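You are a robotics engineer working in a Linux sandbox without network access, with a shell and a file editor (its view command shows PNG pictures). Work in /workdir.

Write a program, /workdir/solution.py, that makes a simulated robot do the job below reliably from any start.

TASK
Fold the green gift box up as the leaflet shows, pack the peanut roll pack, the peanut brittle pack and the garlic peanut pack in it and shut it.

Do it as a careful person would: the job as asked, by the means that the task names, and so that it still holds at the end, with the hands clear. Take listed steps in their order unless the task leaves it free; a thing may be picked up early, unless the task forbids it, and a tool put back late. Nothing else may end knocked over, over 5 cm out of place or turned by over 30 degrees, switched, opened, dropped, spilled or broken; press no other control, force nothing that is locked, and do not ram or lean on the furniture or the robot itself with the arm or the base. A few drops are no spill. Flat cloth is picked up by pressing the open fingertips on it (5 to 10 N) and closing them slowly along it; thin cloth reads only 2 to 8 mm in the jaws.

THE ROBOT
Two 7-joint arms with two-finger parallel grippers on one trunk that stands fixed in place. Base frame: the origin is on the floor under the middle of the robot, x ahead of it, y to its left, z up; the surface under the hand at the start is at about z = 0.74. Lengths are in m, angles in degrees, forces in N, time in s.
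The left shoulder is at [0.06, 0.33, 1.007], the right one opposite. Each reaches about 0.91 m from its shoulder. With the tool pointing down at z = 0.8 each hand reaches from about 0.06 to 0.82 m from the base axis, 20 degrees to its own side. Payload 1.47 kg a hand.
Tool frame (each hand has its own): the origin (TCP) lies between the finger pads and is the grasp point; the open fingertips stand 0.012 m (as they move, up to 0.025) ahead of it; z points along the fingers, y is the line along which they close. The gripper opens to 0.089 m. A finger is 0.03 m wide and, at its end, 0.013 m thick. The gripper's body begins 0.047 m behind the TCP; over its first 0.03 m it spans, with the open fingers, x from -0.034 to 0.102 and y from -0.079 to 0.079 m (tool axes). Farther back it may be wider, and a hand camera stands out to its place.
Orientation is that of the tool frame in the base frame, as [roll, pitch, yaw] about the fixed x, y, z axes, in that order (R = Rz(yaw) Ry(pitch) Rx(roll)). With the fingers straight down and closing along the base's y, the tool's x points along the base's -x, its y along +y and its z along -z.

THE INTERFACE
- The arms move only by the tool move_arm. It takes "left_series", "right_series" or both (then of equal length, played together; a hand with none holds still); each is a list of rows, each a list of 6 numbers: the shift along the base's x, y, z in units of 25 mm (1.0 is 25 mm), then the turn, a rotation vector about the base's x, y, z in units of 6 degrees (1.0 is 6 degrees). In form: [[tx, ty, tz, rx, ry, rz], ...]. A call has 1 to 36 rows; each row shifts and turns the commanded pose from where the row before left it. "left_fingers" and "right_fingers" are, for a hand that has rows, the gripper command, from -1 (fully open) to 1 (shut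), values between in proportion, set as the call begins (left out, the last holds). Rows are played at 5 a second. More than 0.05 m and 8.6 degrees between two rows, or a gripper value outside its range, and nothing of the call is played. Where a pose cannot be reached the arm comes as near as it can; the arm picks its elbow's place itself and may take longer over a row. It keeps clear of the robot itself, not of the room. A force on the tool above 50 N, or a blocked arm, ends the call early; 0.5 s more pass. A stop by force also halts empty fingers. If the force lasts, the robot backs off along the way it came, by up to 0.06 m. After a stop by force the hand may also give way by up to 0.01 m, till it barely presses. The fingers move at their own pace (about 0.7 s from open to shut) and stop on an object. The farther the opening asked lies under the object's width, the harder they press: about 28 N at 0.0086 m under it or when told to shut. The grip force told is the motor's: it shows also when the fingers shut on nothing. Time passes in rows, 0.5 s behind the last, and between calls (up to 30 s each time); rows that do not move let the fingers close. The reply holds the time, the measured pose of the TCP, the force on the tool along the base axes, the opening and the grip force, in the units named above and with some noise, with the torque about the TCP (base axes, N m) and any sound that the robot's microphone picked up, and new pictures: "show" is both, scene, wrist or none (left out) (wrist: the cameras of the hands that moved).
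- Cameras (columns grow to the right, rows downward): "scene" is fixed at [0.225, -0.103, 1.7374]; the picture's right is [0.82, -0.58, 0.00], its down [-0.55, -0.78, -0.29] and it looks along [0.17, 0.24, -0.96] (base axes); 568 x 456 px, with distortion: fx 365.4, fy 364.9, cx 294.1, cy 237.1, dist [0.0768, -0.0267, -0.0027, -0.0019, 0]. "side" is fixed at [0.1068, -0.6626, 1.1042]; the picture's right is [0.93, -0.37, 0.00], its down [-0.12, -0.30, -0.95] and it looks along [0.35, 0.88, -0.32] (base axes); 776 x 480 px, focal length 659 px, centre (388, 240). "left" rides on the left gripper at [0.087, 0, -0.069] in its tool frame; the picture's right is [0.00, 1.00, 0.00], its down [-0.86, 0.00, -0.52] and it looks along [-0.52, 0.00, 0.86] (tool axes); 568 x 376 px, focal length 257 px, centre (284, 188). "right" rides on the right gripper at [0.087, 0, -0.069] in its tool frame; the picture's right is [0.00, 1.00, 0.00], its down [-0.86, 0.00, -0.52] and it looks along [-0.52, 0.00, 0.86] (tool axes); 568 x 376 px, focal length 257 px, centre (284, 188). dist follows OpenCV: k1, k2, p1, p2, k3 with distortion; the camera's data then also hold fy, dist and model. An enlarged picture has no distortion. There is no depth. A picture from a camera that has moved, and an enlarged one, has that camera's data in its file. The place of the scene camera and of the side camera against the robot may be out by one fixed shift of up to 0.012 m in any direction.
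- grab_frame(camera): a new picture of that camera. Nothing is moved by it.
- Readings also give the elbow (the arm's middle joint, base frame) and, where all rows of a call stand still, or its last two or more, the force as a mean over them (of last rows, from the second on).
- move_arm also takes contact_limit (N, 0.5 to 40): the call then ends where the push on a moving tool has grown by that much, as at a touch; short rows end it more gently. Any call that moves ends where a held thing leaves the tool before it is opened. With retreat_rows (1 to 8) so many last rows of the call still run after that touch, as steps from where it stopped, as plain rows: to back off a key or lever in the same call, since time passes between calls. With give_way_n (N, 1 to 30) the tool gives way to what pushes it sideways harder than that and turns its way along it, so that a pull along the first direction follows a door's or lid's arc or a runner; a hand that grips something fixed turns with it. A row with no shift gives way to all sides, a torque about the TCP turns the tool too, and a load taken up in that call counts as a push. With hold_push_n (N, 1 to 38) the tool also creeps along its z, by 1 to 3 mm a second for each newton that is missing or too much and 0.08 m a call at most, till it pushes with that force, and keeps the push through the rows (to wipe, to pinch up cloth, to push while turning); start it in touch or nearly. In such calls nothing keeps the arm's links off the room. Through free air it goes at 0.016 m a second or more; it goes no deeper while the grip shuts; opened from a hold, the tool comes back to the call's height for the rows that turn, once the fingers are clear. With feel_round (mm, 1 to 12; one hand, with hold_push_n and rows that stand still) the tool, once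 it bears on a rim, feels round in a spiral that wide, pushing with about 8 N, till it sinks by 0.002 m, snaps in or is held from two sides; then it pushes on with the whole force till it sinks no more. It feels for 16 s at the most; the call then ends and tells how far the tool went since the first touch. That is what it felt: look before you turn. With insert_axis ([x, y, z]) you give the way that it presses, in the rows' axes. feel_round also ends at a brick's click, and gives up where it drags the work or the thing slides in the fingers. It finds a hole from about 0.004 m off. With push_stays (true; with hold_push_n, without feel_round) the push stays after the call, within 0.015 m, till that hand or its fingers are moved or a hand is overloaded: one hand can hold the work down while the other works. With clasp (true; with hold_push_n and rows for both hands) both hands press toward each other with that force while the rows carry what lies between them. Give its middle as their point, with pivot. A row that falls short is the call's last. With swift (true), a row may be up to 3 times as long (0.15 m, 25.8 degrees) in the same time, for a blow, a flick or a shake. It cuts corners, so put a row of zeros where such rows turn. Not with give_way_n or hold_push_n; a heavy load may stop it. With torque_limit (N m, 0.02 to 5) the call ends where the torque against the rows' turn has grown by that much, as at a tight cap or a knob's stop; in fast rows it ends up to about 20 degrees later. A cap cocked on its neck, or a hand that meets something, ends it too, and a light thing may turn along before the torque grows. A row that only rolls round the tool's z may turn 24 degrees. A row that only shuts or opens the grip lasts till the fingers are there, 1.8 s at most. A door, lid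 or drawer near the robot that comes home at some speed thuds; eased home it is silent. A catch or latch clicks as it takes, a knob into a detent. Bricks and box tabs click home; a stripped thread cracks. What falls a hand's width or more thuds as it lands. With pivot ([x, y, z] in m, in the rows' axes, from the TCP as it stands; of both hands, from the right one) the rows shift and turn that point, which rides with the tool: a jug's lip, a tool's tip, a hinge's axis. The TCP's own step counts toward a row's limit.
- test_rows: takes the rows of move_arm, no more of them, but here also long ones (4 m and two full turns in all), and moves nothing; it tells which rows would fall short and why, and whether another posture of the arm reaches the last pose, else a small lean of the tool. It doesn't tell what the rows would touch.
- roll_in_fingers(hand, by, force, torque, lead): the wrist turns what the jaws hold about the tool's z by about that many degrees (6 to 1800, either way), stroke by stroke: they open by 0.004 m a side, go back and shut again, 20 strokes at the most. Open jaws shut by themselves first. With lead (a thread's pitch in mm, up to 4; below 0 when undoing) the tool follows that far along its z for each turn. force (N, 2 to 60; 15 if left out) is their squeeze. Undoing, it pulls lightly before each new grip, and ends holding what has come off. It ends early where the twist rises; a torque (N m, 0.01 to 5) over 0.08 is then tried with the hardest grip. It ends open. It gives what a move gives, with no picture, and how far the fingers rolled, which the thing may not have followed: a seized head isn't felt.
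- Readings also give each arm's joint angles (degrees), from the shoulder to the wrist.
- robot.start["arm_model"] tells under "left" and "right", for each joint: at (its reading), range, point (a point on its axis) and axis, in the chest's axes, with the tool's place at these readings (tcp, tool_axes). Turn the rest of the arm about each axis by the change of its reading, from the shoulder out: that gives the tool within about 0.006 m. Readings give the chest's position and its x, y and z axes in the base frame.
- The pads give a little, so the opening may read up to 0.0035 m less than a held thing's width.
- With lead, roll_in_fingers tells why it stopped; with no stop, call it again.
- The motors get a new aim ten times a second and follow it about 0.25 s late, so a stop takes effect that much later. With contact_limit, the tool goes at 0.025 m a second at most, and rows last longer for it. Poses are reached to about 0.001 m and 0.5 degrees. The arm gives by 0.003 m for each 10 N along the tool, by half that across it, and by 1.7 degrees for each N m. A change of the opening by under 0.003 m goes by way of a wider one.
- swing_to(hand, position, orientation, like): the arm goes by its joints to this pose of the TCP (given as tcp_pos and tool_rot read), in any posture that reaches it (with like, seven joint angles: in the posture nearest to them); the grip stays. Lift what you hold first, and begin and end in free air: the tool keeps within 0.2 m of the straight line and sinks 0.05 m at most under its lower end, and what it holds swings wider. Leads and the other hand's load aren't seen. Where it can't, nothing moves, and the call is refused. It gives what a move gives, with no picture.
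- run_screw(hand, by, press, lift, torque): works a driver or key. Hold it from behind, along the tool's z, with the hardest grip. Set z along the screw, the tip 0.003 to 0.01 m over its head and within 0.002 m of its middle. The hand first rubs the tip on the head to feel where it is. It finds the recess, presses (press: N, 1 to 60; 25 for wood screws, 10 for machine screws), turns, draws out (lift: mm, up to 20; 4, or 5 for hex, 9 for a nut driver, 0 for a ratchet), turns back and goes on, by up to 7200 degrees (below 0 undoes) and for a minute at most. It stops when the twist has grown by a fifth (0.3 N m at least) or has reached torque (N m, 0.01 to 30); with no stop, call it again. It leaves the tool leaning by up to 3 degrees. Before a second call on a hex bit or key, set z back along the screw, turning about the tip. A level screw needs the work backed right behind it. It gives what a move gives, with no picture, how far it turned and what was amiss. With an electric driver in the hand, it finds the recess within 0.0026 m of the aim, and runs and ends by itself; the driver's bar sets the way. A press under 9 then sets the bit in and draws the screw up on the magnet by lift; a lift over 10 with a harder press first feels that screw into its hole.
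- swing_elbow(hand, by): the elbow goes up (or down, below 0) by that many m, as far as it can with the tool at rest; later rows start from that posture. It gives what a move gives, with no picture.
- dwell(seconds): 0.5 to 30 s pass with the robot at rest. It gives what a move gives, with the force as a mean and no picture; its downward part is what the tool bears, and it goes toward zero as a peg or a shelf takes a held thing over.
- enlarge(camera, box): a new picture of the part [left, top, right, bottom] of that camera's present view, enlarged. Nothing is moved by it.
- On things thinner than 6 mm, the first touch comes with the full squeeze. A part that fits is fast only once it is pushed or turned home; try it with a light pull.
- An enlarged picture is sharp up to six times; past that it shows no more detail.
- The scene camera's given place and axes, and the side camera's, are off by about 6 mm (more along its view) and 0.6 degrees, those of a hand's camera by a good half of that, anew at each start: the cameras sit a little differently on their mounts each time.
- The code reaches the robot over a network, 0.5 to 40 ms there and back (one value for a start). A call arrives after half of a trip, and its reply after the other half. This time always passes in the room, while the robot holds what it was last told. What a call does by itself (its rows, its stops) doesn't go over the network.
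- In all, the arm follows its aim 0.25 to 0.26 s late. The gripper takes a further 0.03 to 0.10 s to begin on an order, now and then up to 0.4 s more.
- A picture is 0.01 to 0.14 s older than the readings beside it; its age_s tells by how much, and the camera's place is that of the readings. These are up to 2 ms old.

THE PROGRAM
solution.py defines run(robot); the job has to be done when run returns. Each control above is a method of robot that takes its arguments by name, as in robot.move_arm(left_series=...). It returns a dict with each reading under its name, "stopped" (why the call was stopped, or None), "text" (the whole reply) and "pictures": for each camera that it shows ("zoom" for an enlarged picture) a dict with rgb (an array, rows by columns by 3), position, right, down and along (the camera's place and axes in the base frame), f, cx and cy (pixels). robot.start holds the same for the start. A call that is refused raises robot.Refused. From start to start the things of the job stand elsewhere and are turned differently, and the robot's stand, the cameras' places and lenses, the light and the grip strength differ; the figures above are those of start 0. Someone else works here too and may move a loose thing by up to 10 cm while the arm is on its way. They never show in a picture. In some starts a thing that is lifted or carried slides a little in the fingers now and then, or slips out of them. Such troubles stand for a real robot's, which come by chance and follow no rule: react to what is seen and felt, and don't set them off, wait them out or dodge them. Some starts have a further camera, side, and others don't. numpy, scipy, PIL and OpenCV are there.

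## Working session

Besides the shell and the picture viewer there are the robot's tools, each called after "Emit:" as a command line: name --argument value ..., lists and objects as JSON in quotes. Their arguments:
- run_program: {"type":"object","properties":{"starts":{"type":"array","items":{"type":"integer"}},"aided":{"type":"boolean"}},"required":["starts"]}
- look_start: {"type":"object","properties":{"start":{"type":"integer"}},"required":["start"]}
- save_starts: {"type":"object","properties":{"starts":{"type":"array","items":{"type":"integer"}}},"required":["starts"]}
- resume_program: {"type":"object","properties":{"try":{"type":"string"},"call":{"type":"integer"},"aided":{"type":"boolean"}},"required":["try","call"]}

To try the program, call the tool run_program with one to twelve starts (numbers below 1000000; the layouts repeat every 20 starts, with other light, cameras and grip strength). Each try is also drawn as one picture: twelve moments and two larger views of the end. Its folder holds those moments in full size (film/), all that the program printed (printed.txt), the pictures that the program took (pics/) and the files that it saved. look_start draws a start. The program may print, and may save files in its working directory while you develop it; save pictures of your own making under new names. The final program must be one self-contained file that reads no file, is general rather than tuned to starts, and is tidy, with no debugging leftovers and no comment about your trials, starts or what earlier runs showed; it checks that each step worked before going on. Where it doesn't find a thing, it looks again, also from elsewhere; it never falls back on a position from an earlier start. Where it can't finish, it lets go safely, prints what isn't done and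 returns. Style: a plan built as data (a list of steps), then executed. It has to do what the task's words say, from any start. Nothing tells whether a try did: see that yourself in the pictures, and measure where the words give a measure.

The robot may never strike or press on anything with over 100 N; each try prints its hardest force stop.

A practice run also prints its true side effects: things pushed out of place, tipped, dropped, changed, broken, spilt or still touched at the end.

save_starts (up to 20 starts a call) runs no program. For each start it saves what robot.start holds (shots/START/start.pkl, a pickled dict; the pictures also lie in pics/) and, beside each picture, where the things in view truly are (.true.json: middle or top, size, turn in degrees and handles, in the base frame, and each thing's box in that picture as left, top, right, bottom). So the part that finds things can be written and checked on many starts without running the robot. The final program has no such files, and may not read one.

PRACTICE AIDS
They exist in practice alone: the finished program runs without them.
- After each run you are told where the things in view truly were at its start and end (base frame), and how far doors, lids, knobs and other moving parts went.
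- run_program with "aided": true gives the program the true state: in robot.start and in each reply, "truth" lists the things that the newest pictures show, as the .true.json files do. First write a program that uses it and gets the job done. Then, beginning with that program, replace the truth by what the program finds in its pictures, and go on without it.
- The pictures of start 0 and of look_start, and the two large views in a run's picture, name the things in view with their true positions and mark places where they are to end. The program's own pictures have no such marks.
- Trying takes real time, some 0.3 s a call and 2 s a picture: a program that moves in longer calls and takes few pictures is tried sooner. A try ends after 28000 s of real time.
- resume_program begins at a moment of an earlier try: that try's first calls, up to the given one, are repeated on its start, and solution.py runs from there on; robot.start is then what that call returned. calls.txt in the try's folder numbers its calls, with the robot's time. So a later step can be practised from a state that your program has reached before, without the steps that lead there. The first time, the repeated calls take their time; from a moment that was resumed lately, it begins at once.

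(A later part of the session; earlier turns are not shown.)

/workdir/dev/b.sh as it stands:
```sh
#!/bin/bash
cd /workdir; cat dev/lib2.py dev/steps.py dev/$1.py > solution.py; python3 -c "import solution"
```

```bash
cd /workdir/dev/n; cat place.py aid.py main0.py model.py rectify.py b.sh ed.py
```

```text
# ---------------------------------------------------------------- where the box lies for each part of the job

MAP_ORIGIN, MAP_CELL, MAP_SHAPE = vec(0.1, -0.6), 0.005, (170, 270)
PLACES = np.array([(x, y, yaw) for x in np.arange(0.34, 0.585, 0.01) for y in np.arange(-0.04, 0.385, 0.01)
                   for yaw in np.arange(-120, 1, 5.0)])

# poses: the hands' most awkward poses; rim, feet: points (x, y, room) of the card and of the fingers on the
# table, with the room that each of them needs
Stage = namedtuple('Stage', 'poses rim feet yaw')
Room = namedtuple('Room', 'card feet')


def both(*arguments):
    return [(hand, sided(hand, *arguments)) for hand in HANDS]


def rim_of(right_half, room=0.012):
    return [(s * x, y, room) for x, y in right_half for s in (-1, 1)]


SIDES_RIM = rim_of([(0.211, -0.049), (0.211, 0), (0.211, 0.049), (0.155, -0.054), (0.155, 0.054)])
BLANK_RIM = SIDES_RIM + rim_of([(0.03, -0.11), (0.1, -0.11), (0.14, -0.093), (0.14, 0.093), (0.135, 0.155),
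                                (0.135, 0.192), (0.075, 0.26), (0.025, 0.2665)])
WALLS_RIM = SIDES_RIM + rim_of([(0.03, -0.06), (0.14, -0.065), (0.14, 0.065), (0.135, 0.1), (0.04, 0.11)])
BOX_RIM = rim_of([(0.03, -0.055), (0.094, -0.055), (0.094, 0), (0.094, 0.055), (0.03, 0.055)])
ROLL_POSE = ((0.091, 0.028, 0.02), -90, (0, -40))
WALLS_STAGE = Stage(
    [('right', FRONT_EDGE.inside(-0.012)), ('right', FRONT_EDGE.pose(-0.04, 0.02)), ('left', TUCK_EDGE.inside(-0.012)),
     ('right', Pose((0.19, 0, 0), 0, (15, 0))), ('left', Pose((-0.045, -0.07, 0.11), 0, (0, -25))),
     ('left', Pose((-0.04, 0.03, 0.03), 90, (-12, 0)))],
    BLANK_RIM, [(0.028, -0.137, 0.025), (0.028, 0.293, 0.04)] + rim_of([(0.09, -0.05)], 0.02), -55)
SIDES_STAGE = Stage(
    both((0.238, 0, 0), 180) + both((0.15, 0.1, 0.04), -115, (45, 15))
    + both((0.14, -0.1, 0.03), -115, (30, -4)) + [(hand, pose) for hand in HANDS for pose in (on_floor(hand), on_inner_wall(hand, 0))]
    + [('left', SIDE_FOOT.inside(0))],
    WALLS_RIM, rim_of([(0.238, 0)], 0.03) + rim_of([(0.2, 0.1), (0.15, 0.1), (0.05, 0.12), (0.15, -0.09)], 0.02), -90)
BOX_FEET = rim_of([(0.094, -0.055), (0.094, 0.055), (0, -0.06)], 0.03) + rim_of([(0.14, 0.13), (0.05, 0.13)], 0.02)
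ROLL_STAGE = {
    hand: Stage([(hand, sided(hand, *ROLL_POSE)), (hand, standing_up(hand)[0]), (OTHER[hand], holder)],
                BOX_RIM, BOX_FEET + [(0.2 * SIGN[hand], 0, 0.025)], -90)
    for hand, holder in (('right', Pose((-0.098, 0, 0.055), 180)), ('left', Pose((0.091, -0.012, 0.06), -90, (0, -12))))}
LID_STAGE = Stage(
    both((0.03, 0.06, 0.15), 180, (20, 0)) + both((0.15, 0.09, 0.12), -90, (45, 15))
    + [('right', Pose((-0.044, 0, 0.01), -90, (9, -8))), ('right', RIGHT_WALL),
       ('left', on_tuck({'back': 85}, 82, 62)), ('left', on_tuck({'back': 85}, 0, 5, 0.09)),
       ('left', Pose((-0.02, 0.11, 0.22), 180)), ('left', Pose((-0.02, -0.02, 0.07), 180, (0, -25)))],
    BOX_RIM, BOX_FEET, -85)


def placed(frames, point):
    c, s = cos(frames[:, 2]), sin(frames[:, 2])
    return np.stack([frames[:, 0] + c * point[0] - s * point[1], frames[:, 1] + s * point[0] + c * point[1]], axis=1)


def excess(amount, scale):
    return (np.maximum(amount, 0) / scale) ** 2


def strain(hand, pose, frames):
    """How hard the pose is for the arm, for each place of the box."""
    up = -attitude(pose.az, pose.lean)[:, 2]
    wrist = np.asarray(pose.point) + 0.271 * up
    arm = np.c_[placed(frames, wrist), np.full(len(frames), wrist[2])] - SHOULDER[hand]
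    along = np.c_[placed(frames * (0, 0, 1), up), np.full(len(frames), up[2])]
    rise = np.sum(arm * along, axis=1)
    length = np.linalg.norm(arm, axis=1)
    stretch = np.hypot(np.sqrt(length ** 2 - rise ** 2) - 0.076, rise)
    az = MIDDLE_AZ[hand] + wrap(pose.az + frames[:, 2] - MIDDLE_AZ[hand])
    roll = wrist_roll(hand, az, arm[:, 0], arm[:, 1])
    across = np.linalg.norm(arm + SHOULDER[hand] - SHOULDER[OTHER[hand]], axis=1)
    near = np.linalg.norm(placed(frames, pose.point) - SHOULDER[hand][:2], axis=1)
    return (excess(0.42 - across, 0.02) + excess(0.36 - near, 0.008) + excess(stretch - 0.55, 0.04) + excess(stretch - 0.615, 0.004) + excess(0.32 - stretch, 0.04)
            + excess(0.25 - stretch, 0.006) + excess(-182 - roll, 6) + excess(roll - 140, 6))


def crowding(room, rim, frames):
    """How far the points of the rim lack room on the table, for each place of the box."""
    total = np.zeros(len(frames))
    for x, y, needed in rim:
        cells = ((placed(frames, (x, y)) - MAP_ORIGIN) / MAP_CELL).T
        total += excess(needed - ndimage.map_coordinates(room, cells, order=1, mode='nearest'), 0.004)
    return total


def room_in(free):
    """Distances to the nearest thing or edge; the card, unlike a finger, may stick out over the table's near edge."""
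    x = MAP_ORIGIN[0] + MAP_CELL * np.arange(MAP_SHAPE[0])
    edge = x[np.argmax(free[:, 100:190].mean(axis=1) > 0.5)]
    brink = (x > max(edge - 0.07, 0.215)) & (x < edge + 0.015)
    return Room(*[MAP_CELL * (ndimage.distance_transform_edt(cells) - ndimage.distance_transform_edt(~cells))
                  for cells in (free | brink[:, None], free)])


def stage_cost(room, stage, frames):
    return (sum(strain(hand, pose, frames) for hand, pose in stage.poses) + crowding(room.card, stage.rim, frames)
            + crowding(room.feet, stage.feet, frames) + ((frames[:, 2] - stage.yaw) / 25) ** 2)


def best_carry(room, stage, frame, box, failed=()):
    """The best way to a better place for the stage, as (edges to clasp or None, goal); None if it is good as it is."""
    here = np.array([frame])
    cost = stage_cost(room, stage, PLACES)
    now = stage_cost(room, stage, here)[0]
    keep = np.argsort(cost)[:np.count_nonzero(cost < now - 2.5)]
    if not len(keep):
        return None
    goals, cost = PLACES[keep], cost[keep]
    flat = box['front'] < 30
    rim = BLANK_RIM if box['back'] < 30 else BOX_RIM if box['right outer'] > 30 else WALLS_RIM
    tight = crowding(room.card, rim, here)[0]
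    for k in (0.25, 0.5, 0.75):
        cost = cost + np.maximum(crowding(room.card, rim, here + k * (goals - here)) - tight, 0)
    best = None
    for edges in CLASPS if flat else [None]:
        poses = [(e.hand, e.inside(-e.room)) for e in edges] if flat else [('right', front_pinch(box))]
        feet = [(*pose.point[:2], 0.012) for _, pose in poses] if flat else []

        def effort(frames):
            return 0.5 * sum(strain(hand, pose, frames) for hand, pose in poses) + crowding(room.feet, feet, frames)

        total = cost + effort(goals) + effort(here)[0] + 30 * failed.count(edges)
        i = np.argmin(total)
        if best is None or total[i] < best[0]:
            best = (total[i], edges, tuple(goals[i]))
    return best[1:] if best[0] < now else None


# ---- development only: truth in place of sight
import os, pickle, time
EDGE=[.255,.20,.24,.18,.305,.295,.26,.19,.35,.355,.205,.23,.21,.205,.235,.235,.255,.25,.295,.255]
BOARD=[.01,-.04,-.05,-.13,-.23,-.15,-.09,.06,-.17,-.17,-.14,-.23,-.04,-.24,-.01,-.21,-.13,-.04,-.14,.05]
TRAYS=[(0.417, -0.134, -164.0), (0.381, -0.184, -23.0), (0.492, -0.099, 134.0), (0.411, -0.233, 50.0), (0.46, -0.26, 90), (0.491, -0.294, -24.0), (0.415, -0.179, -150.0), (0.405, -0.175, -44.0), (0.569, -0.32, 150.0), (0.68, -0.28, 0), (0.452, -0.219, -127.0), (0.5, -0.286, 100.0), (0.445, -0.172, 127.0), (0.44, -0.31, 105), (0.427, -0.14, -28.0), (0.492, -0.325, 120.0), (0.48, -0.29, -96), (0.463, -0.079, -5.0), (0.52, -0.14, 80), (0.476, -0.105, -19.0)]
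START=int(os.getcwd().split('start')[-1]) if 'start' in os.getcwd() else 0
np.set_printoptions(precision=3,suppress=True,linewidth=200)
def tname(n):
    n=n.replace('green gift box ','')
    return {'front wall':'front','back wall':'back','tuck flap':'tuck'}.get(n,n.replace(' outer wall',' outer').replace(' inner wall',' inner').replace(' wall top',' top').replace('lid wing','wing').replace('lid ','') if n!='lid' else n)
def short(k): return ''.join(w[0] for w in k.split()).upper() if ' ' in k else k
PIV={'back':(0,.0535),'front':(0,-.0535),'left outer':(-.0933,0),'right outer':(.0933,0)}
def truth_state(T,frame):
    ang={k:t['now'] for k,t in T.items() if 'now' in t}
    A,B=[],[]
    if 'green gift box' in T: A.append((0,0)); B.append(T['green gift box']['centre'][:2])
    for k,p in PIV.items():
        if k in T: A.append(p); B.append(T[k]['pivot'][:2])
    if not A: return None,ang
    A=np.array(A);B=np.array(B);a=A-A.mean(0);b=B-B.mean(0)
    yaw=np.degrees(np.arctan2((a[:,0]*b[:,1]-a[:,1]*b[:,0]).sum(),(a*b).sum())) if len(A)>2 else T['green gift box']['yaw'] if 'green gift box' in T else frame[2]
    if 'green gift box' in T: y2=T['green gift box']['yaw']; yaw=y2+np.clip(wrap(yaw-y2),-.5,.5) if abs(wrap(yaw-y2))<20 else yaw
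    c=B.mean(0)-about_z(yaw)[:2,:2]@A.mean(0)
    return (c[0],c[1],yaw),ang
class Counted:
    def __init__(s,r): s._r=r; s.n=0; s.start=r.start; s.Refused=r.Refused; s.T={}; s.shots=[]; s.tray=dict(centre=TRAYS[START%20][:2],yaw=TRAYS[START%20][2]); s.last=r.start; s.note(r.start)
    def note(s,r):
        for t in r.get('truth') or []:
            s.T[tname(t['name'])]=t
            if t['name']=='snack tray': s.tray=t
    def __getattr__(s,k):
        f=getattr(s._r,k)
        def call(**kw):
            s.n+=1; r=f(**kw); s.note(r)
            if k in('move_arm','swing_to'):
                s.last=r
                extra=[l for l in r['text'].split('\n') if not l.startswith(('clock','left_','right_','chest','left joints','right joints','truth')) and 'as much as was asked' not in l and 'stops so far' not in l and 'force on the tool changed' not in l and 'mean' not in l]
                if extra and not (len(extra)==1 and 'left the tool' in extra[0]): print('   !!',s.n,' | '.join(extra)[:200])
            return r
        return call
def zoom(job,P,half,cam='scene'):
    R=job.rig.robot; c=job.scene if cam=='scene' else R.start['pictures'][cam]; d=np.array(P)-c['position']; z=d@c['along']
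    u=c['cx']+c['f']*(d@c['right'])/z; v=c['cy']+c['f']*(d@c['down'])/z; k=c['f']*half/z; H,W=c['rgb'].shape[:2]
    return R.enlarge(camera=cam,box=[int(max(0,u-k*W/H)),int(max(0,v-k)),int(min(W,u+k*W/H)),int(min(H,v+k))])['pictures']['zoom']
def report(job,tag):
    R=job.rig.robot; fr,ang=truth_state(R.T,job.rig.frame); f0=job.rig.frame; off=''
    if fr and 'green gift box' in R.T:
        d=about_z(-f0[2])@vec(fr[0]-f0[0],fr[1]-f0[1],0)*1000; b=R.T['green gift box']
        off='off %.1f %.1f yaw %.1f'%(d[0],d[1],wrap(fr[2]-f0[2]))+(' z %.0f tilt %s'%((b['centre'][2]-.741)*1000,b.get('tilt')) if b.get('tilt') or b['centre'][2]>.7415 else '')
    packs=[(k.split()[-2][0],np.round(about_z(-f0[2])@(vec(*t['centre'])-vec(f0[0],f0[1],TABLE))*1000).astype(int).tolist(),round(wrap(t['yaw']-f0[2])%180),t['tilt']) for k,t in R.T.items() if k.endswith('pack') and np.hypot(t['centre'][0]-f0[0],t['centre'][1]-f0[1])<.1]
    if packs and tag in('roll','brittle','room','garlic','shut','tuck'): off+=' '+str(packs)
    for k in ('lid','left wing','right wing','tuck'):
        if k in R.T and 'back' not in ang and 'centre' in R.T[k] and ang[k]<20:
            f=fr or f0; q=about_z(-f[2])@(vec(*R.T[k]['centre'])-vec(f[0],f[1],TABLE)); ang['back']=np.degrees(np.arctan2(q[2],q[1]-.0535))-(ang[k]*.14 if k=='tuck' else 0)
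    print(' >',R.n,tag,' '.join('%s=%.0f'%(short(k),v) for k,v in sorted(ang.items()) if abs(v)>2.5),'|',off,'| F',*(np.round(job.rig.force(h)).astype(int) for h in HANDS))
    return fr,ang
def SAY(rig,tag,hand,*more):
    if tag!='arc60': return
    R=rig.robot; R.T={}; p=R.grab_frame(camera=hand)['pictures'][hand]; cv2.imwrite('p%03d_%s.jpg'%(R.n,tag),p['rgb'][...,::-1])
    print('  .',R.n,tag,' '.join('%s=%.0f'%(short(k),t['now']) for k,t in sorted(R.T.items()) if abs(t.get('now',0))>1.5),'| F',*(np.round(rig.force(h),1) for h in HANDS),*(np.round(rig.measured(h,LEADING_EDGE)*1000,1) for h in HANDS),*more)
PEEK=None
def peek(job,tag):
    if PEEK is not None and not any(tag.startswith(p) for p in PEEK): return
    R=job.rig.robot; R.T={}; f=job.rig.frame
    if tag in('lifted','above','seated'):
        p=R.grab_frame(camera='right')['pictures']['right']; keep(job,tag,[p])
        print(' >',R.n,tag,np.round(job.rig.force('right'),1),job.rig.opening('right'),[(k.split()[-2],t['centre'],t['yaw'],t['tilt']) for k,t in R.T.items() if k.endswith('pack')]); return
    p=zoom(job,(f[0]+.02,f[1],TABLE+.07),.15); cv2.imwrite('p%03d_%s.jpg'%(R.n,tag.replace(' ','_')),p['rgb'][...,::-1])
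    if 'side' in R.start['pictures']: cv2.imwrite('s%03d_%s.jpg'%(R.n,tag.replace(' ','_')),zoom(job,(f[0]+.02,f[1],TABLE+.07),.12,'side')['rgb'][...,::-1])
    report(job,tag)
def keep(job,tag,pics):
    R=job.rig.robot
    pickle.dump(dict(pics=pics,truth=dict(R.T),frame=job.rig.frame,box=dict(job.box),tools={h:job.rig.tool(h) for h in HANDS},open={h:job.rig.opening(h) for h in HANDS}),open('k%03d_%s.pkl'%(R.n,tag.replace(' ','_')),'wb'))
EAR_IN, WALL_UP = 62, 72
HINGES = ['front', 'back', 'lid', 'tuck'] + [f'{h} {p}' for h in HANDS for p in ('front ear', 'back ear', 'outer', 'top', 'inner', 'wing')]
Step = namedtuple('Step', 'name act done tries', defaults=(3,))


class Job:
    def __init__(self, robot):
        self.rig = Rig(robot)
        self.box = dict.fromkeys(HINGES, 0.0)
        self.locked = dict.fromkeys(HANDS, False)
        self.stowed = set()
        self.room, self.failed = None, []
        self.scene = robot.start['pictures'].get('scene')

    peek = peek

    def survey(self):
        rig = self.rig; R = rig.robot
        for hand, y in (('left', 0.32), ('right', -0.04)):
            rig.swing(hand, Pose((0.42, y, 0.32), 180 - 15 * SIGN[hand], (0, 0)))
        R.T = {}
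        keep(self, 'survey1', [R.grab_frame(camera=c)['pictures'][c] for c in (*HANDS, 'scene')])
        for hand, y in (('left', 0.32), ('right', -0.04)):
            rig.swing(hand, Pose((0.47, y, HIGH), 0))
        keep(self, 'survey2', [R.grab_frame(camera=c)['pictures'][c] for c in (*HANDS, 'scene')])
        self.true_room()
        rig.frame = truth_state(R.T, WORLD)[0]

    def true_room(self):
        t = self.rig.robot.tray; tray = (*t['centre'][:2], t['yaw']); s = START % 20
        X,Y=np.meshgrid(MAP_ORIGIN[0]+MAP_CELL*np.arange(MAP_SHAPE[0]),MAP_ORIGIN[1]+MAP_CELL*np.arange(MAP_SHAPE[1]),indexing='ij')
        e=EDGE[s]; free=(X>e)&(X<e+.465)&~((X>e+.42)&(Y<BOARD[s]))
        u=(X-tray[0])*cos(tray[2])+(Y-tray[1])*sin(tray[2]); v=-(X-tray[0])*sin(tray[2])+(Y-tray[1])*cos(tray[2])
        free&=~((abs(u)<.065)&(abs(v)<.135))
        self.room=room_in(free)

    def look(self, tag):
        rig = self.rig; R = rig.robot
        frame = rig.frame
        rig.frame = WORLD
        x, y = np.clip(frame[0] - 0.04, 0.43, 0.48), np.clip(frame[1], 0.0, 0.2)
        rig.gather({hand: Pose((x, y - 0.14 * s, 0.3), 180 - 20 * s, (-4, -14 * s)) for hand, s in SIGN.items()})
        if SYNC:
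            for hand, s in SIGN.items():
                P = Pose((x, y - 0.14 * s, 0.3), 180 - 20 * s, (-4, -14 * s)); point, az, lean, tip = rig._in_base(hand, P); axes = attitude(az, lean)
                rig.call('swing_to', hand=hand, position=(point - axes @ tip).tolist(), like=rig.reply[hand + '_joint angles'], orientation=Rotation.from_matrix(axes).as_euler('xyz', degrees=True).tolist()); rig.take_measured(hand)
        rig.frame = frame
        R.T = {}
        pics = [R.grab_frame(camera=c)['pictures'][c] for c in HANDS]
        pics.append(zoom(self, (frame[0] + .03, frame[1], TABLE + .03), .22))
        for c in ('side',) * ('side' in R.start['pictures']): R.grab_frame(camera=c)
        if 'tuck' not in R.T and self.box['back'] < 30 < self.box['front']: zoom(self, vec(*frame[:2], TABLE) + about_z(frame[2]) @ (vec(0, .24, .01) if self.box['back'] < 30 else vec(0, .09, .17)), .06)
        keep(self, tag, pics)
        fr, ang = report(self, tag)
        if self.locked['right'] and 'back' in ang: ang['back'] = max(ang['back'], 84) if ang.get('lid', 0) < -5 else ang['back']
        if fr: rig.frame = fr
        self.box.update({k: v for k, v in ang.items() if k in self.box})
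        if tag == 'swing' and 'back' in ang and ang['back'] < 20 and 'tuck' not in ang: self.box['tuck'] = 0

    def find_pack(self, name):
        rig = self.rig; R = rig.robot
        rig.move({'right': Pose((0.42, -0.2, HIGH), -195)}, step=0.04, trim=True)
        R.T = {}
        keep(self, 'tray', [R.grab_frame(camera='right')['pictures']['right']])
        if not any(name in k for k in R.T): R.grab_frame(camera='scene')
        t = [t for k, t in R.T.items() if name in k and k.endswith('pack')][0]
        return vec(*t['centre']) - vec(0, 0, TABLE), t['yaw']

    def carry_for(self, stage):
        return best_carry(self.room, stage, self.rig.frame, self.box, self.failed)


def place(job, stage):
    edges, goal = job.carry_for(stage)
    print('   carry', None if edges is None else CLASPS.index(edges), np.round(goal, 3))
    job.failed.append(edges)
    if edges is None:
        carry_by_wall(job.rig, job.box, goal)
    else:
        carry_flat(job.rig, edges, goal)
    job.failed.pop()


def placing(name, stage):
    return Step(name, partial(place, stage=stage), lambda job: job.carry_for(stage) is None)


PLAN = [
    placing('place A', WALLS_STAGE),
    Step('front', raise_front, lambda job: job.box['front'] > 70, 4),
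    Step('tuck up', raise_tuck, lambda job: job.box['tuck'] > 40 or job.box['back'] > 35, 4),
    Step('swing', swing_back, lambda job: job.box['back'] > 35),
    Step('back', press_back, lambda job: job.box['back'] > 70),
    placing('place B', SIDES_STAGE),
    *[Step(f'{hand} ears', partial(fold_ears, hand=hand), lambda job, hand=hand: min(job.box[f'{hand} front ear'], job.box[f'{hand} back ear']) >= EAR_IN) for hand in HANDS],
    Step('left flap', partial(lift_flap, hand='left'), lambda job: job.box['left inner'] > 40 or job.box['left outer'] > 38),
    Step('left side', partial(raise_side, hand='left'), lambda job: job.box['left outer'] > 38),
    Step('right flap', partial(lift_flap, hand='right'), lambda job: job.box['right inner'] > 40 or job.box['right outer'] > 38),
    Step('right side', partial(raise_side, hand='right'), lambda job: job.box['right outer'] > 38),
    placing('place B1', ROLL_STAGE['right']),
    Step('right roll', partial(roll_side, hand='right'), lambda job: job.locked['right'], 2),
    placing('place B2', ROLL_STAGE['left']),
    Step('left roll', partial(roll_side, hand='left'), lambda job: job.locked['left'], 2),
    placing('place C', LID_STAGE),
    *[Step(f'{name}', partial(stow_pack, name=name) if name != 'room' else part_packs, lambda job, name=name: name in job.stowed, 2) for name in ('roll','brittle','room','garlic')],
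    *[Step(f'{hand} wing', partial(fold_wing, hand=hand), lambda job, hand=hand: job.box[f'{hand} wing'] > 85, 2) for hand in HANDS[::-1]],
    placing('place D', LID_STAGE),
    Step('tuck', fold_tuck, lambda job: job.box['tuck'] > 55),
    Step('shut', shut_lid, lambda job: job.box['lid'] > 80, 1),
]
FIRST = None; SYNC = False


def run(robot):
    job = Job(Counted(robot)); rig = job.rig; R = rig.robot
    names = [s.name for s in PLAN]
    if FIRST is None:
        job.survey()
    else:
        job.scene = R.grab_frame(camera='scene')['pictures']['scene']
        for c in HANDS: R.grab_frame(camera=c)
        job.true_room(); rig.frame = truth_state(R.T, WORLD)[0]; job.box.update(RESUME); job.look('resume')
    for step in PLAN[names.index(FIRST) if FIRST else 0:]:
        for attempt in range(step.tries):
            if step.done(job):
                break
            try:
                step.act(job)
            except Halt as halt:
                print('  HALT', step.name, halt, *(np.round(rig.measured(h) * 1000) for h in HANDS), *(np.round(rig.force(h)) for h in HANDS), *(np.round(rig.reply[h + '_joint angles']) for h in HANDS))
                peek(job, 'halt')
                rig.retrace()
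                if rig.frame == WORLD: rig.frame = job.frame
            job.look(step.name); job.frame = rig.frame
        else:
            if not step.done(job) and not step.name.startswith(('place', 'left wing', 'right wing')):
                print('GIVE UP', step.name, R.n); return
    print('END', R.n, rig.reply['clock'])
def _mirror(p):
    return [(-x, y) for x, y in p[::-1]]


def _whole(right):
    return right + _mirror(right)


def _side(sign, name):
    ear = [(91, 55.5), (137, 55.5), (140.5, 59.5), (140.5, 92.8), (115, 106.7), (91, 109)]
    parts = {
        'front ear': ('front', (91, 0), (0, -1), [(x, -y) for x, y in ear]),
        'back ear': ('back', (91, 0), (0, -1), ear),
        'outer': ('base', (93.3, 0), (0, -1), [(93.3, -54), (150.3, -54), (150.3, 54), (93.3, 54)]),
        'top': (name + ' outer', (150.3, 0), (0, -1), [(150.3, -52), (155.1, -52), (155.1, 52), (150.3, 52)]),
        'inner': (name + ' top', (155.1, 0), (0, -1), [(155.1, -51.5), (211.3, -49), (211.3, 49), (155.1, 51.5)]),
        'wing': ('lid', (85, 0), (0, -1), [(85, 112), (105, 121), (122, 135), (135, 155), (135, 192), (85, 208)]),
    }
    return {name + ' ' + k: (up, (sign * at[0], 0), (0, sign * axis[1]), [(sign * x, y) for x, y in p])
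            for k, (up, at, axis, p) in parts.items()}


# name: (parent, point of the crease, direction of the crease, outline), in mm on the flat blank
PANELS = {
    'base': (None, (0, 0), (1, 0), _whole([(93.3, -53.5), (93.3, 53.5)])),
    'front': ('base', (0, -53.5), (-1, 0), _whole([(0, -100), (8, -103), (12, -110), (91, -110), (91, -53.5)])),
    'back': ('base', (0, 53.5), (1, 0), _whole([(91, 53.5), (91, 110.4)])),
    'lid': ('back', (0, 110.4), (1, 0), _whole([(85, 110.4), (85, 215)])),
    'tuck': ('lid', (0, 215), (1, 0), _whole([(81, 215), (81, 245), (75, 260), (60, 266.5)])),
    **_side(1, 'right'), **_side(-1, 'left'),
}
import sys,json,cv2,numpy as np
sys.path.insert(0,'/workdir/dev'); sys.path.insert(0,'/workdir/dev/n')
from top import project
from model import PANELS
f=sys.argv[1]; cx,cy,yaw=map(float,sys.argv[2:5]); x0,x1,y0,y1,k=map(float,sys.argv[5:10])
c=json.load(open(f+'.json')); im=cv2.imread(f+'.png')
X,Y=np.meshgrid(np.arange(x0,x1,1/k),np.arange(y1,y0,-1/k)); a=np.radians(yaw)
P=np.stack([cx+(X*np.cos(a)-Y*np.sin(a))/1e3,cy+(X*np.sin(a)+Y*np.cos(a))/1e3,X*0+0.7415],-1)
u,v=project(c,P); o=cv2.remap(im,(u-.5).astype('f4'),(v-.5).astype('f4'),cv2.INTER_CUBIC)
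o=np.clip(o*1.3,0,255).astype('u1')
for n,(up,at,ax,p) in PANELS.items():
    for x,y in p: cv2.circle(o,(int((x-x0)*k),int((y1-y)*k)),2,(255,0,255),-1)
for x in range(-220,230,20): cv2.putText(o,str(x),(int((x-x0)*k),10),0,0.35,(0,255,255)); o[::8,int(np.clip((x-x0)*k,0,o.shape[1]-1))]=(0,255,255)
for y in range(-120,280,20): cv2.putText(o,str(y),(0,int((y1-y)*k)),0,0.35,(0,255,255)); o[int(np.clip((y1-y)*k,0,o.shape[0]-1)),::8]=(0,255,255)
cv2.imwrite('/workdir/v/m.png',o)
#!/bin/bash
cd /workdir/dev/n; cat head.py rig.py folds.py place.py aid.py main0.py $@ > /workdir/solution.py; cd /workdir; python3 -c "import solution"
def sub(f,*pairs):
    f='/workdir/dev/n/'+f; s=open(f).read()
    for a,b in pairs:
        assert s.count(a)==1,(f,a,s.count(a))
        s=s.replace(a,b)
    open(f,'w').write(s)
def between(f,a,b,new):
    f='/workdir/dev/n/'+f; s=open(f).read(); assert s.count(a)==1,(a,s.count(a)); i=s.index(a); j=s.index(b,i+1) if b else len(s)
    open(f,'w').write(s[:i]+new+s[j:])
```

```bash
cd /workdir; ls runs | tail -30; for d in runs/04[3-9]* runs/05*; do echo $d $(ls $d | grep pkl | tr '\n' ' ' | sed 's/.pkl//g'); done; cat dev/kv.py; cat dev/top.py | head -30
```

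```text
040_start25
041_start25
042_start25
043_start2
043_start5
043_start9
044_start19
044_start5
044_start9
045_start19
045_start5
045_start9
046_start17
046_start5
046_start8
047_start19
047_start5
047_start8
048_start19
048_start5
048_start8
049_start8
050_start8
051_start8
052_start8
053_start8
054_start8
055_start8
056_start8
057_start8
runs/043_start2 k005_survey1 k009_survey2 k016_place_A k023_place_A k030_place_A k039_front k046_front k054_front
runs/043_start5 k005_survey1 k009_survey2
runs/043_start9 k005_survey1 k009_survey2
runs/044_start19 k005_survey1 k009_survey2 k022_place_A k039_front k056_tuck_up k074_swing k088_back k100_place_B k107_left_ears k114_left_ears k121_left_ears
runs/044_start5 k005_survey1 k009_survey2 k023_place_A k038_front k056_tuck_up k074_swing k089_back k100_place_B k116_left_ears k129_left_ears k143_left_ears
runs/044_start9 k005_survey1 k009_survey2 k021_place_A k028_front k035_front k042_front
runs/045_start19 k005_survey1 k009_survey2 k024_place_A k045_front k067_tuck_up k087_swing k102_back k115_place_B k132_left_ears k150_right_ears k171_right_flap k192_left_flap k205_left_side k219_right_side k235_nudge k248_nudge k282_right_roll k302_right_roll
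runs/045_start5 k005_survey1 k009_survey2 k024_place_A k046_front k070_tuck_up k091_swing k112_swing k133_swing
runs/045_start9 k005_survey1 k009_survey2 k023_place_A k038_place_A k051_place_A k075_front k098_tuck_up k120_swing k141_swing k162_swing
runs/046_start17 k005_survey1 k009_survey2 k024_place_A k038_place_A k059_front k074_tuck_up k097_tuck_up k117_swing k132_back k145_place_B k158_place_B k175_left_ears k192_right_ears k205_right_ears k218_right_ears
runs/046_start5 k005_survey1 k009_survey2 k023_place_A k044_front k067_tuck_up k087_swing k103_back k116_place_B k134_left_ears k148_left_ears k162_left_ears
runs/046_start8 k005_survey1 k009_survey2 k024_place_A k045_front k067_tuck_up k086_swing k100_back k115_back k129_place_B k147_left_ears k165_right_ears k179_right_flap k191_right_flap k204_right_flap
runs/047_start19 k005_survey1 k010_survey2 k027_place_A k050_front k072_tuck_up k097_swing k116_back k130_place_B k147_left_ears k164_right_ears k177_right_flap k190_right_flap k205_right_flap
runs/047_start5 k005_survey1 k010_survey2 k027_place_A k051_front k075_tuck_up k099_swing k118_back k132_place_B k150_left_ears k167_right_ears k185_right_flap k210_left_flap k235_left_flap k260_left_flap
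runs/047_start8 k005_survey1 k010_survey2 k026_place_A k051_front k075_tuck_up k099_swing k118_back k132_place_B k150_left_ears k168_right_ears k185_right_flap k206_left_flap k221_left_side k236_right_side k295_right_roll k352_right_roll
runs/048_start19 k005_survey1 k010_survey2 k028_place_A k050_front k073_tuck_up k097_swing k115_back k129_place_B k144_left_ears k159_left_ears k174_left_ears
runs/048_start5 k005_survey1 k010_survey2 k026_place_A k049_front k075_tuck_up k099_swing k118_back k132_place_B k149_left_ears k167_right_ears k185_left_flap k204_left_side k219_left_side k235_left_side
runs/048_start8 k005_survey1 k010_survey2 k026_place_A k050_front k074_tuck_up k098_swing k117_back k131_place_B k148_left_ears k166_right_ears k184_left_flap k203_left_side k222_left_side k237_left_side
runs/049_start8
runs/050_start8 k008_resume k026_left_side k044_left_side k062_left_side
runs/051_start8 k008_resume k026_left_side k047_right_flap k066_right_side k109_right_roll k122_place_B2 k159_left_roll k162_tray k168_lifted k170_above k173_seated k181_roll k184_tray k190_lifted k192_above k195_seated k203_brittle k206_tray k212_lifted k214_above k217_seated k225_garlic k242_right_wing k259_left_wing k276_tuck k293_tuck k310_tuck
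runs/052_start8 k008_resume k021_tuck k034_tuck k047_tuck
runs/053_start8 k008_resume k022_left_side k036_left_side k050_left_side
runs/054_start8 k008_resume k021_left_flap k046_left_side k071_right_flap k096_right_side k141_right_roll k154_place_B2 k190_left_roll k193_tray k202_seated k210_roll k213_tray k222_seated k230_brittle k243_room k246_tray k255_seated k263_garlic k278_right_wing k293_left_wing k314_tuck k335_tuck k359_tuck k370_shut
runs/055_start8 k008_resume k035_tuck k079_shut
runs/056_start8 k010_resume k025_left_flap k047_left_side k074_right_flap k097_right_side k130_right_roll k145_place_B2 k172_left_roll k187_place_C k190_tray k208_roll k211_tray k229_brittle k244_room k247_tray k265_garlic k282_right_wing k299_left_wing k319_tuck k362_shut k414_shut
runs/057_start8 k008_resume k028_right_wing k046_right_wing k064_left_wing k083_tuck k134_shut
import sys,glob,pickle,numpy as np
from PIL import Image,ImageDraw
# kv.py out cols width file[:idx,...]...
out,cols,w=sys.argv[1],int(sys.argv[2]),int(sys.argv[3]); ims=[]
for a in sys.argv[4:]:
    f,_,ix=a.partition(':'); f=(sorted(glob.glob(f)) or [None])[0]
    if f is None: print('missing',a); continue
    if f.endswith('pkl'):
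        P=pickle.load(open(f,'rb'))['pics']; L=[Image.fromarray(P[int(i)]['rgb']) for i in (ix.split(',') if ix else range(len(P)))]
    else: L=[Image.open(f).convert('RGB')]
    for i in L:
        i=i.resize((w,int(i.size[1]*w/i.size[0]))); d=ImageDraw.Draw(i); t=f.split('/')[-2].split('_')[-1][5:]+' '+f.split('/')[-1][:-4]; d.rectangle([0,0,6*len(t)+4,12],fill='black'); d.text((2,0),t,fill='yellow'); ims.append(i)
rows=[ims[k:k+cols] for k in range(0,len(ims),cols)]; H=[max(i.size[1] for i in r) for r in rows]
W=Image.new('RGB',(w*cols,sum(H)))
for j,r in enumerate(rows):
    for k,i in enumerate(r): W.paste(i,(k*w,sum(H[:j])))
W.save(out)
import pickle, numpy as np, cv2
def project(c,P):
    d=P-np.array(c['position']); z=d@np.array(c['along']); x=d@np.array(c['right'])/z; y=d@np.array(c['down'])/z
    if 'dist' in c:
        k1,k2,p1,p2,k3=c['dist']; r=x*x+y*y; f=1+k1*r+k2*r*r+k3*r**3
        x,y=x*f+2*p1*x*y+p2*(r+2*x*x),y*f+p1*(r+2*y*y)+2*p2*x*y
    return c['cx']+c['f']*x,c['cy']+c.get('fy',c['f'])*y
if __name__=='__main__':
  T=[]
  for s in range(20):
    c=pickle.load(open(f'shots/{s}/start.pkl','rb'))['pictures']['scene']
    X,Y=np.meshgrid(np.arange(1.0,0.05,-0.0028),np.arange(0.7,-0.6,-0.0028),indexing='ij')
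    u,v=project(c,np.stack([X,Y,X*0+0.74],-1))
    im=cv2.remap(c['rgb'],u.astype('f4'),v.astype('f4'),cv2.INTER_LINEAR)
    for x in (0.2,0.3,0.4,0.6,0.8): r=int((1-x)/0.0028); im[r,::6]=(0,255,255); cv2.putText(im,str(x),(0,r),0,0.35,(0,255,255))
    for y in (-0.2,0,0.2,0.4): im[::6,int((0.7-y)/0.0028)]=(0,255,255)
    cv2.putText(im,str(s),(420,25),0,0.8,(255,0,0),2)
    T.append(im)
  cv2.imwrite('v/top.png',np.vstack([np.hstack(T[i*4:i*4+4]) for i in range(5)])[...,::-1])
```

```bash
cd /workdir; python3 dev/kv.py v/m.png 4 480 runs/048_start5/k005* runs/048_start5/k010* runs/048_start5/k049*:0,1 runs/048_start5/k075*:0,1 runs/048_start5/k099*:0,1 runs/048_start5/k118*:0,1 runs/048_start5/k167*:0,1
```

```text
(no output)
```

View /workdir/v/m.png

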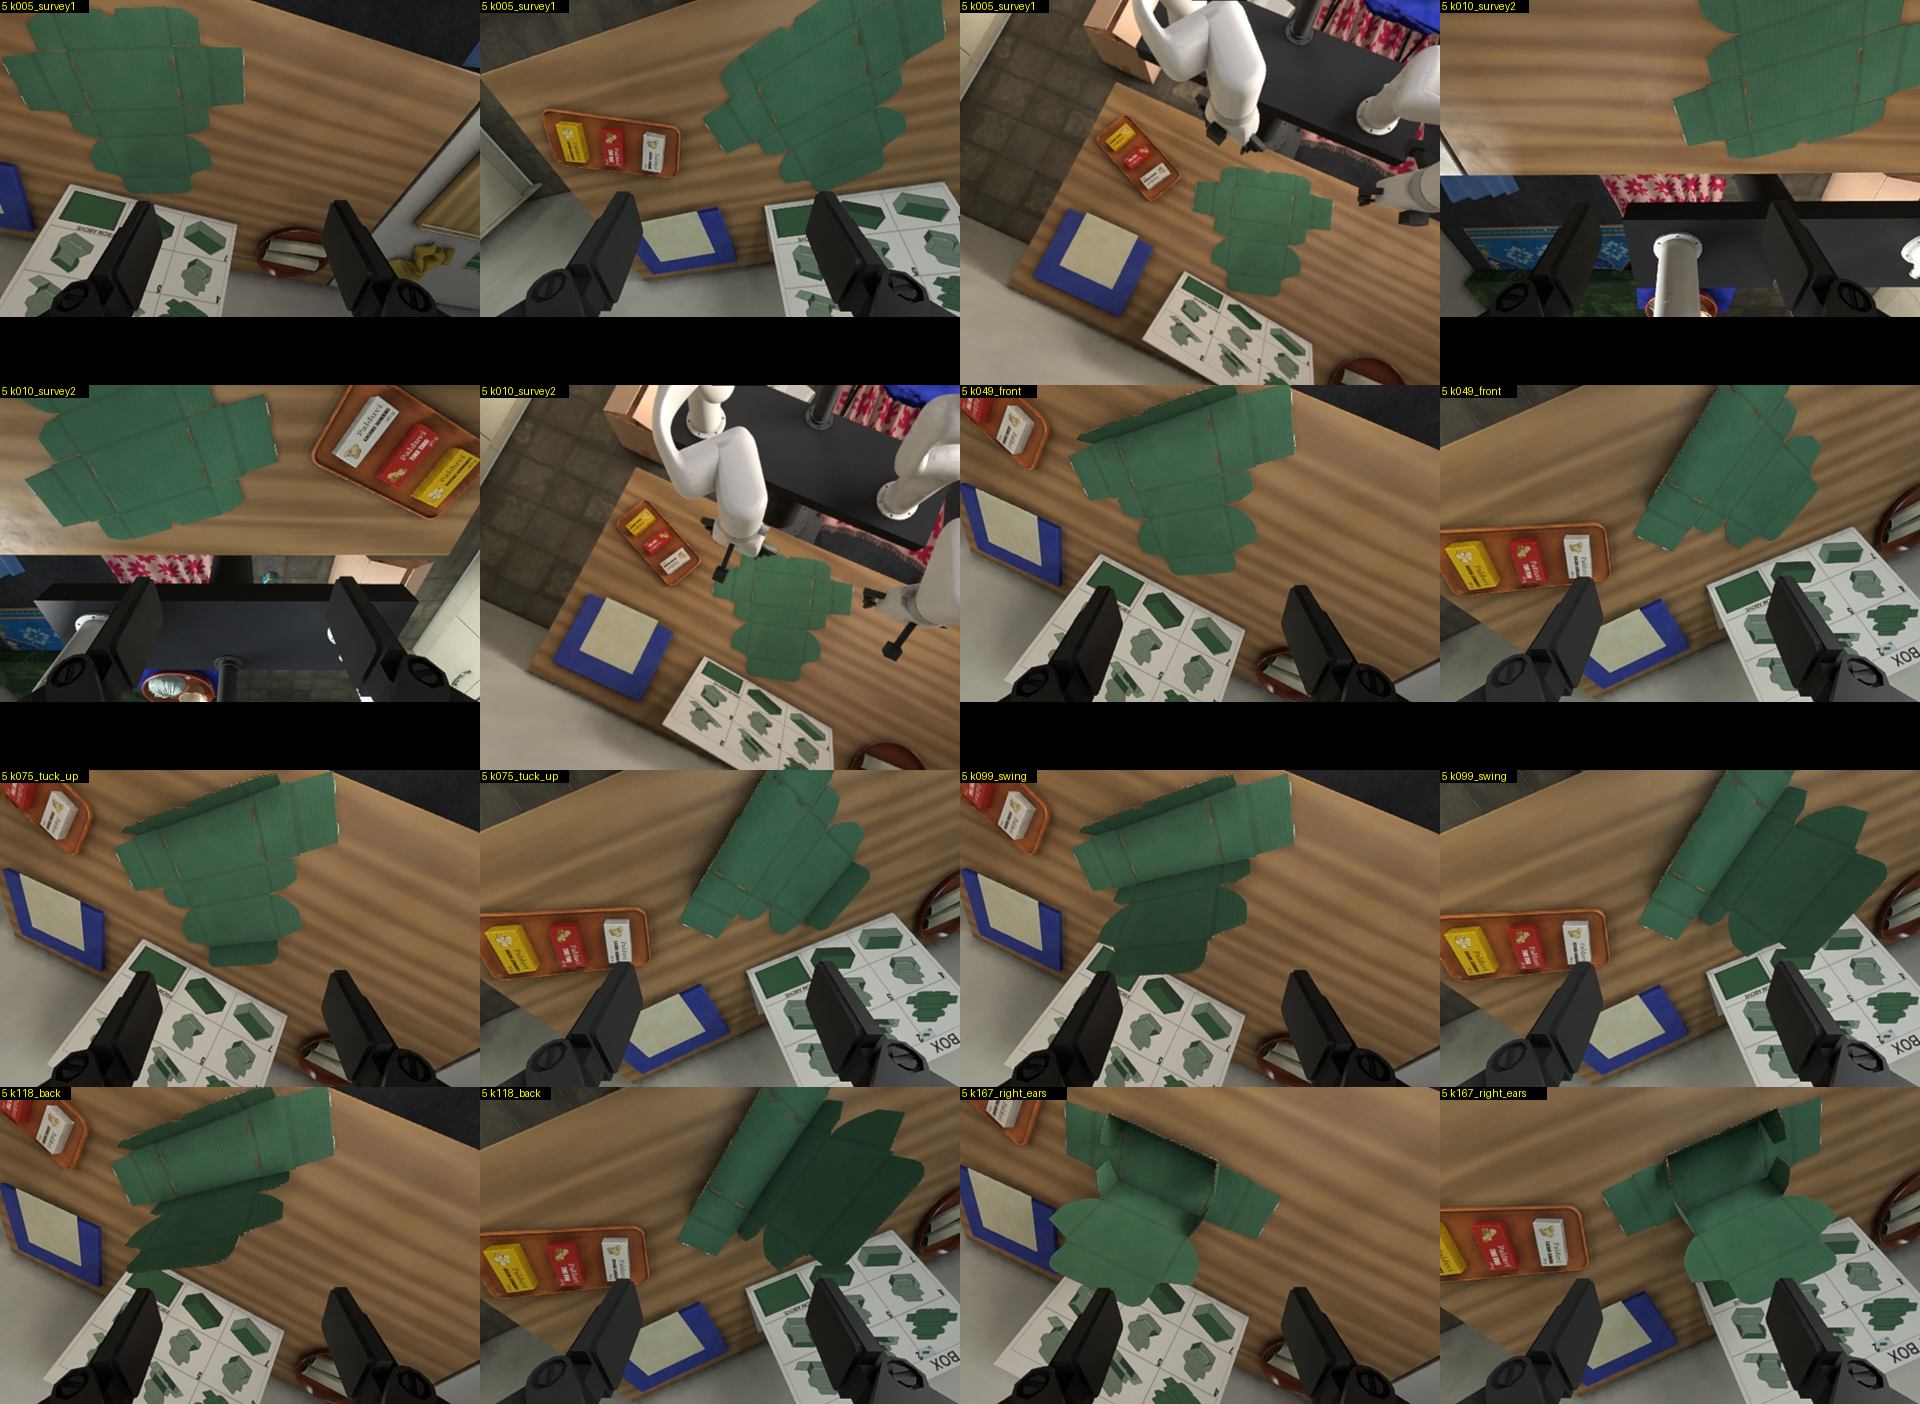

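```bash
cd /workdir; R=runs/056_start8; python3 dev/kv.py v/m.png 4 480 $R/k025*:0,1 $R/k047*:0,1 $R/k097*:0,1 $R/k130*:0,1 $R/k187*:0,1 $R/k265*:0,1 $R/k299*:0,1 $R/k319*:0,1 runs/057_start8/k134*:0,1,2 $R/k362*:0
```

```text
(no output)
```

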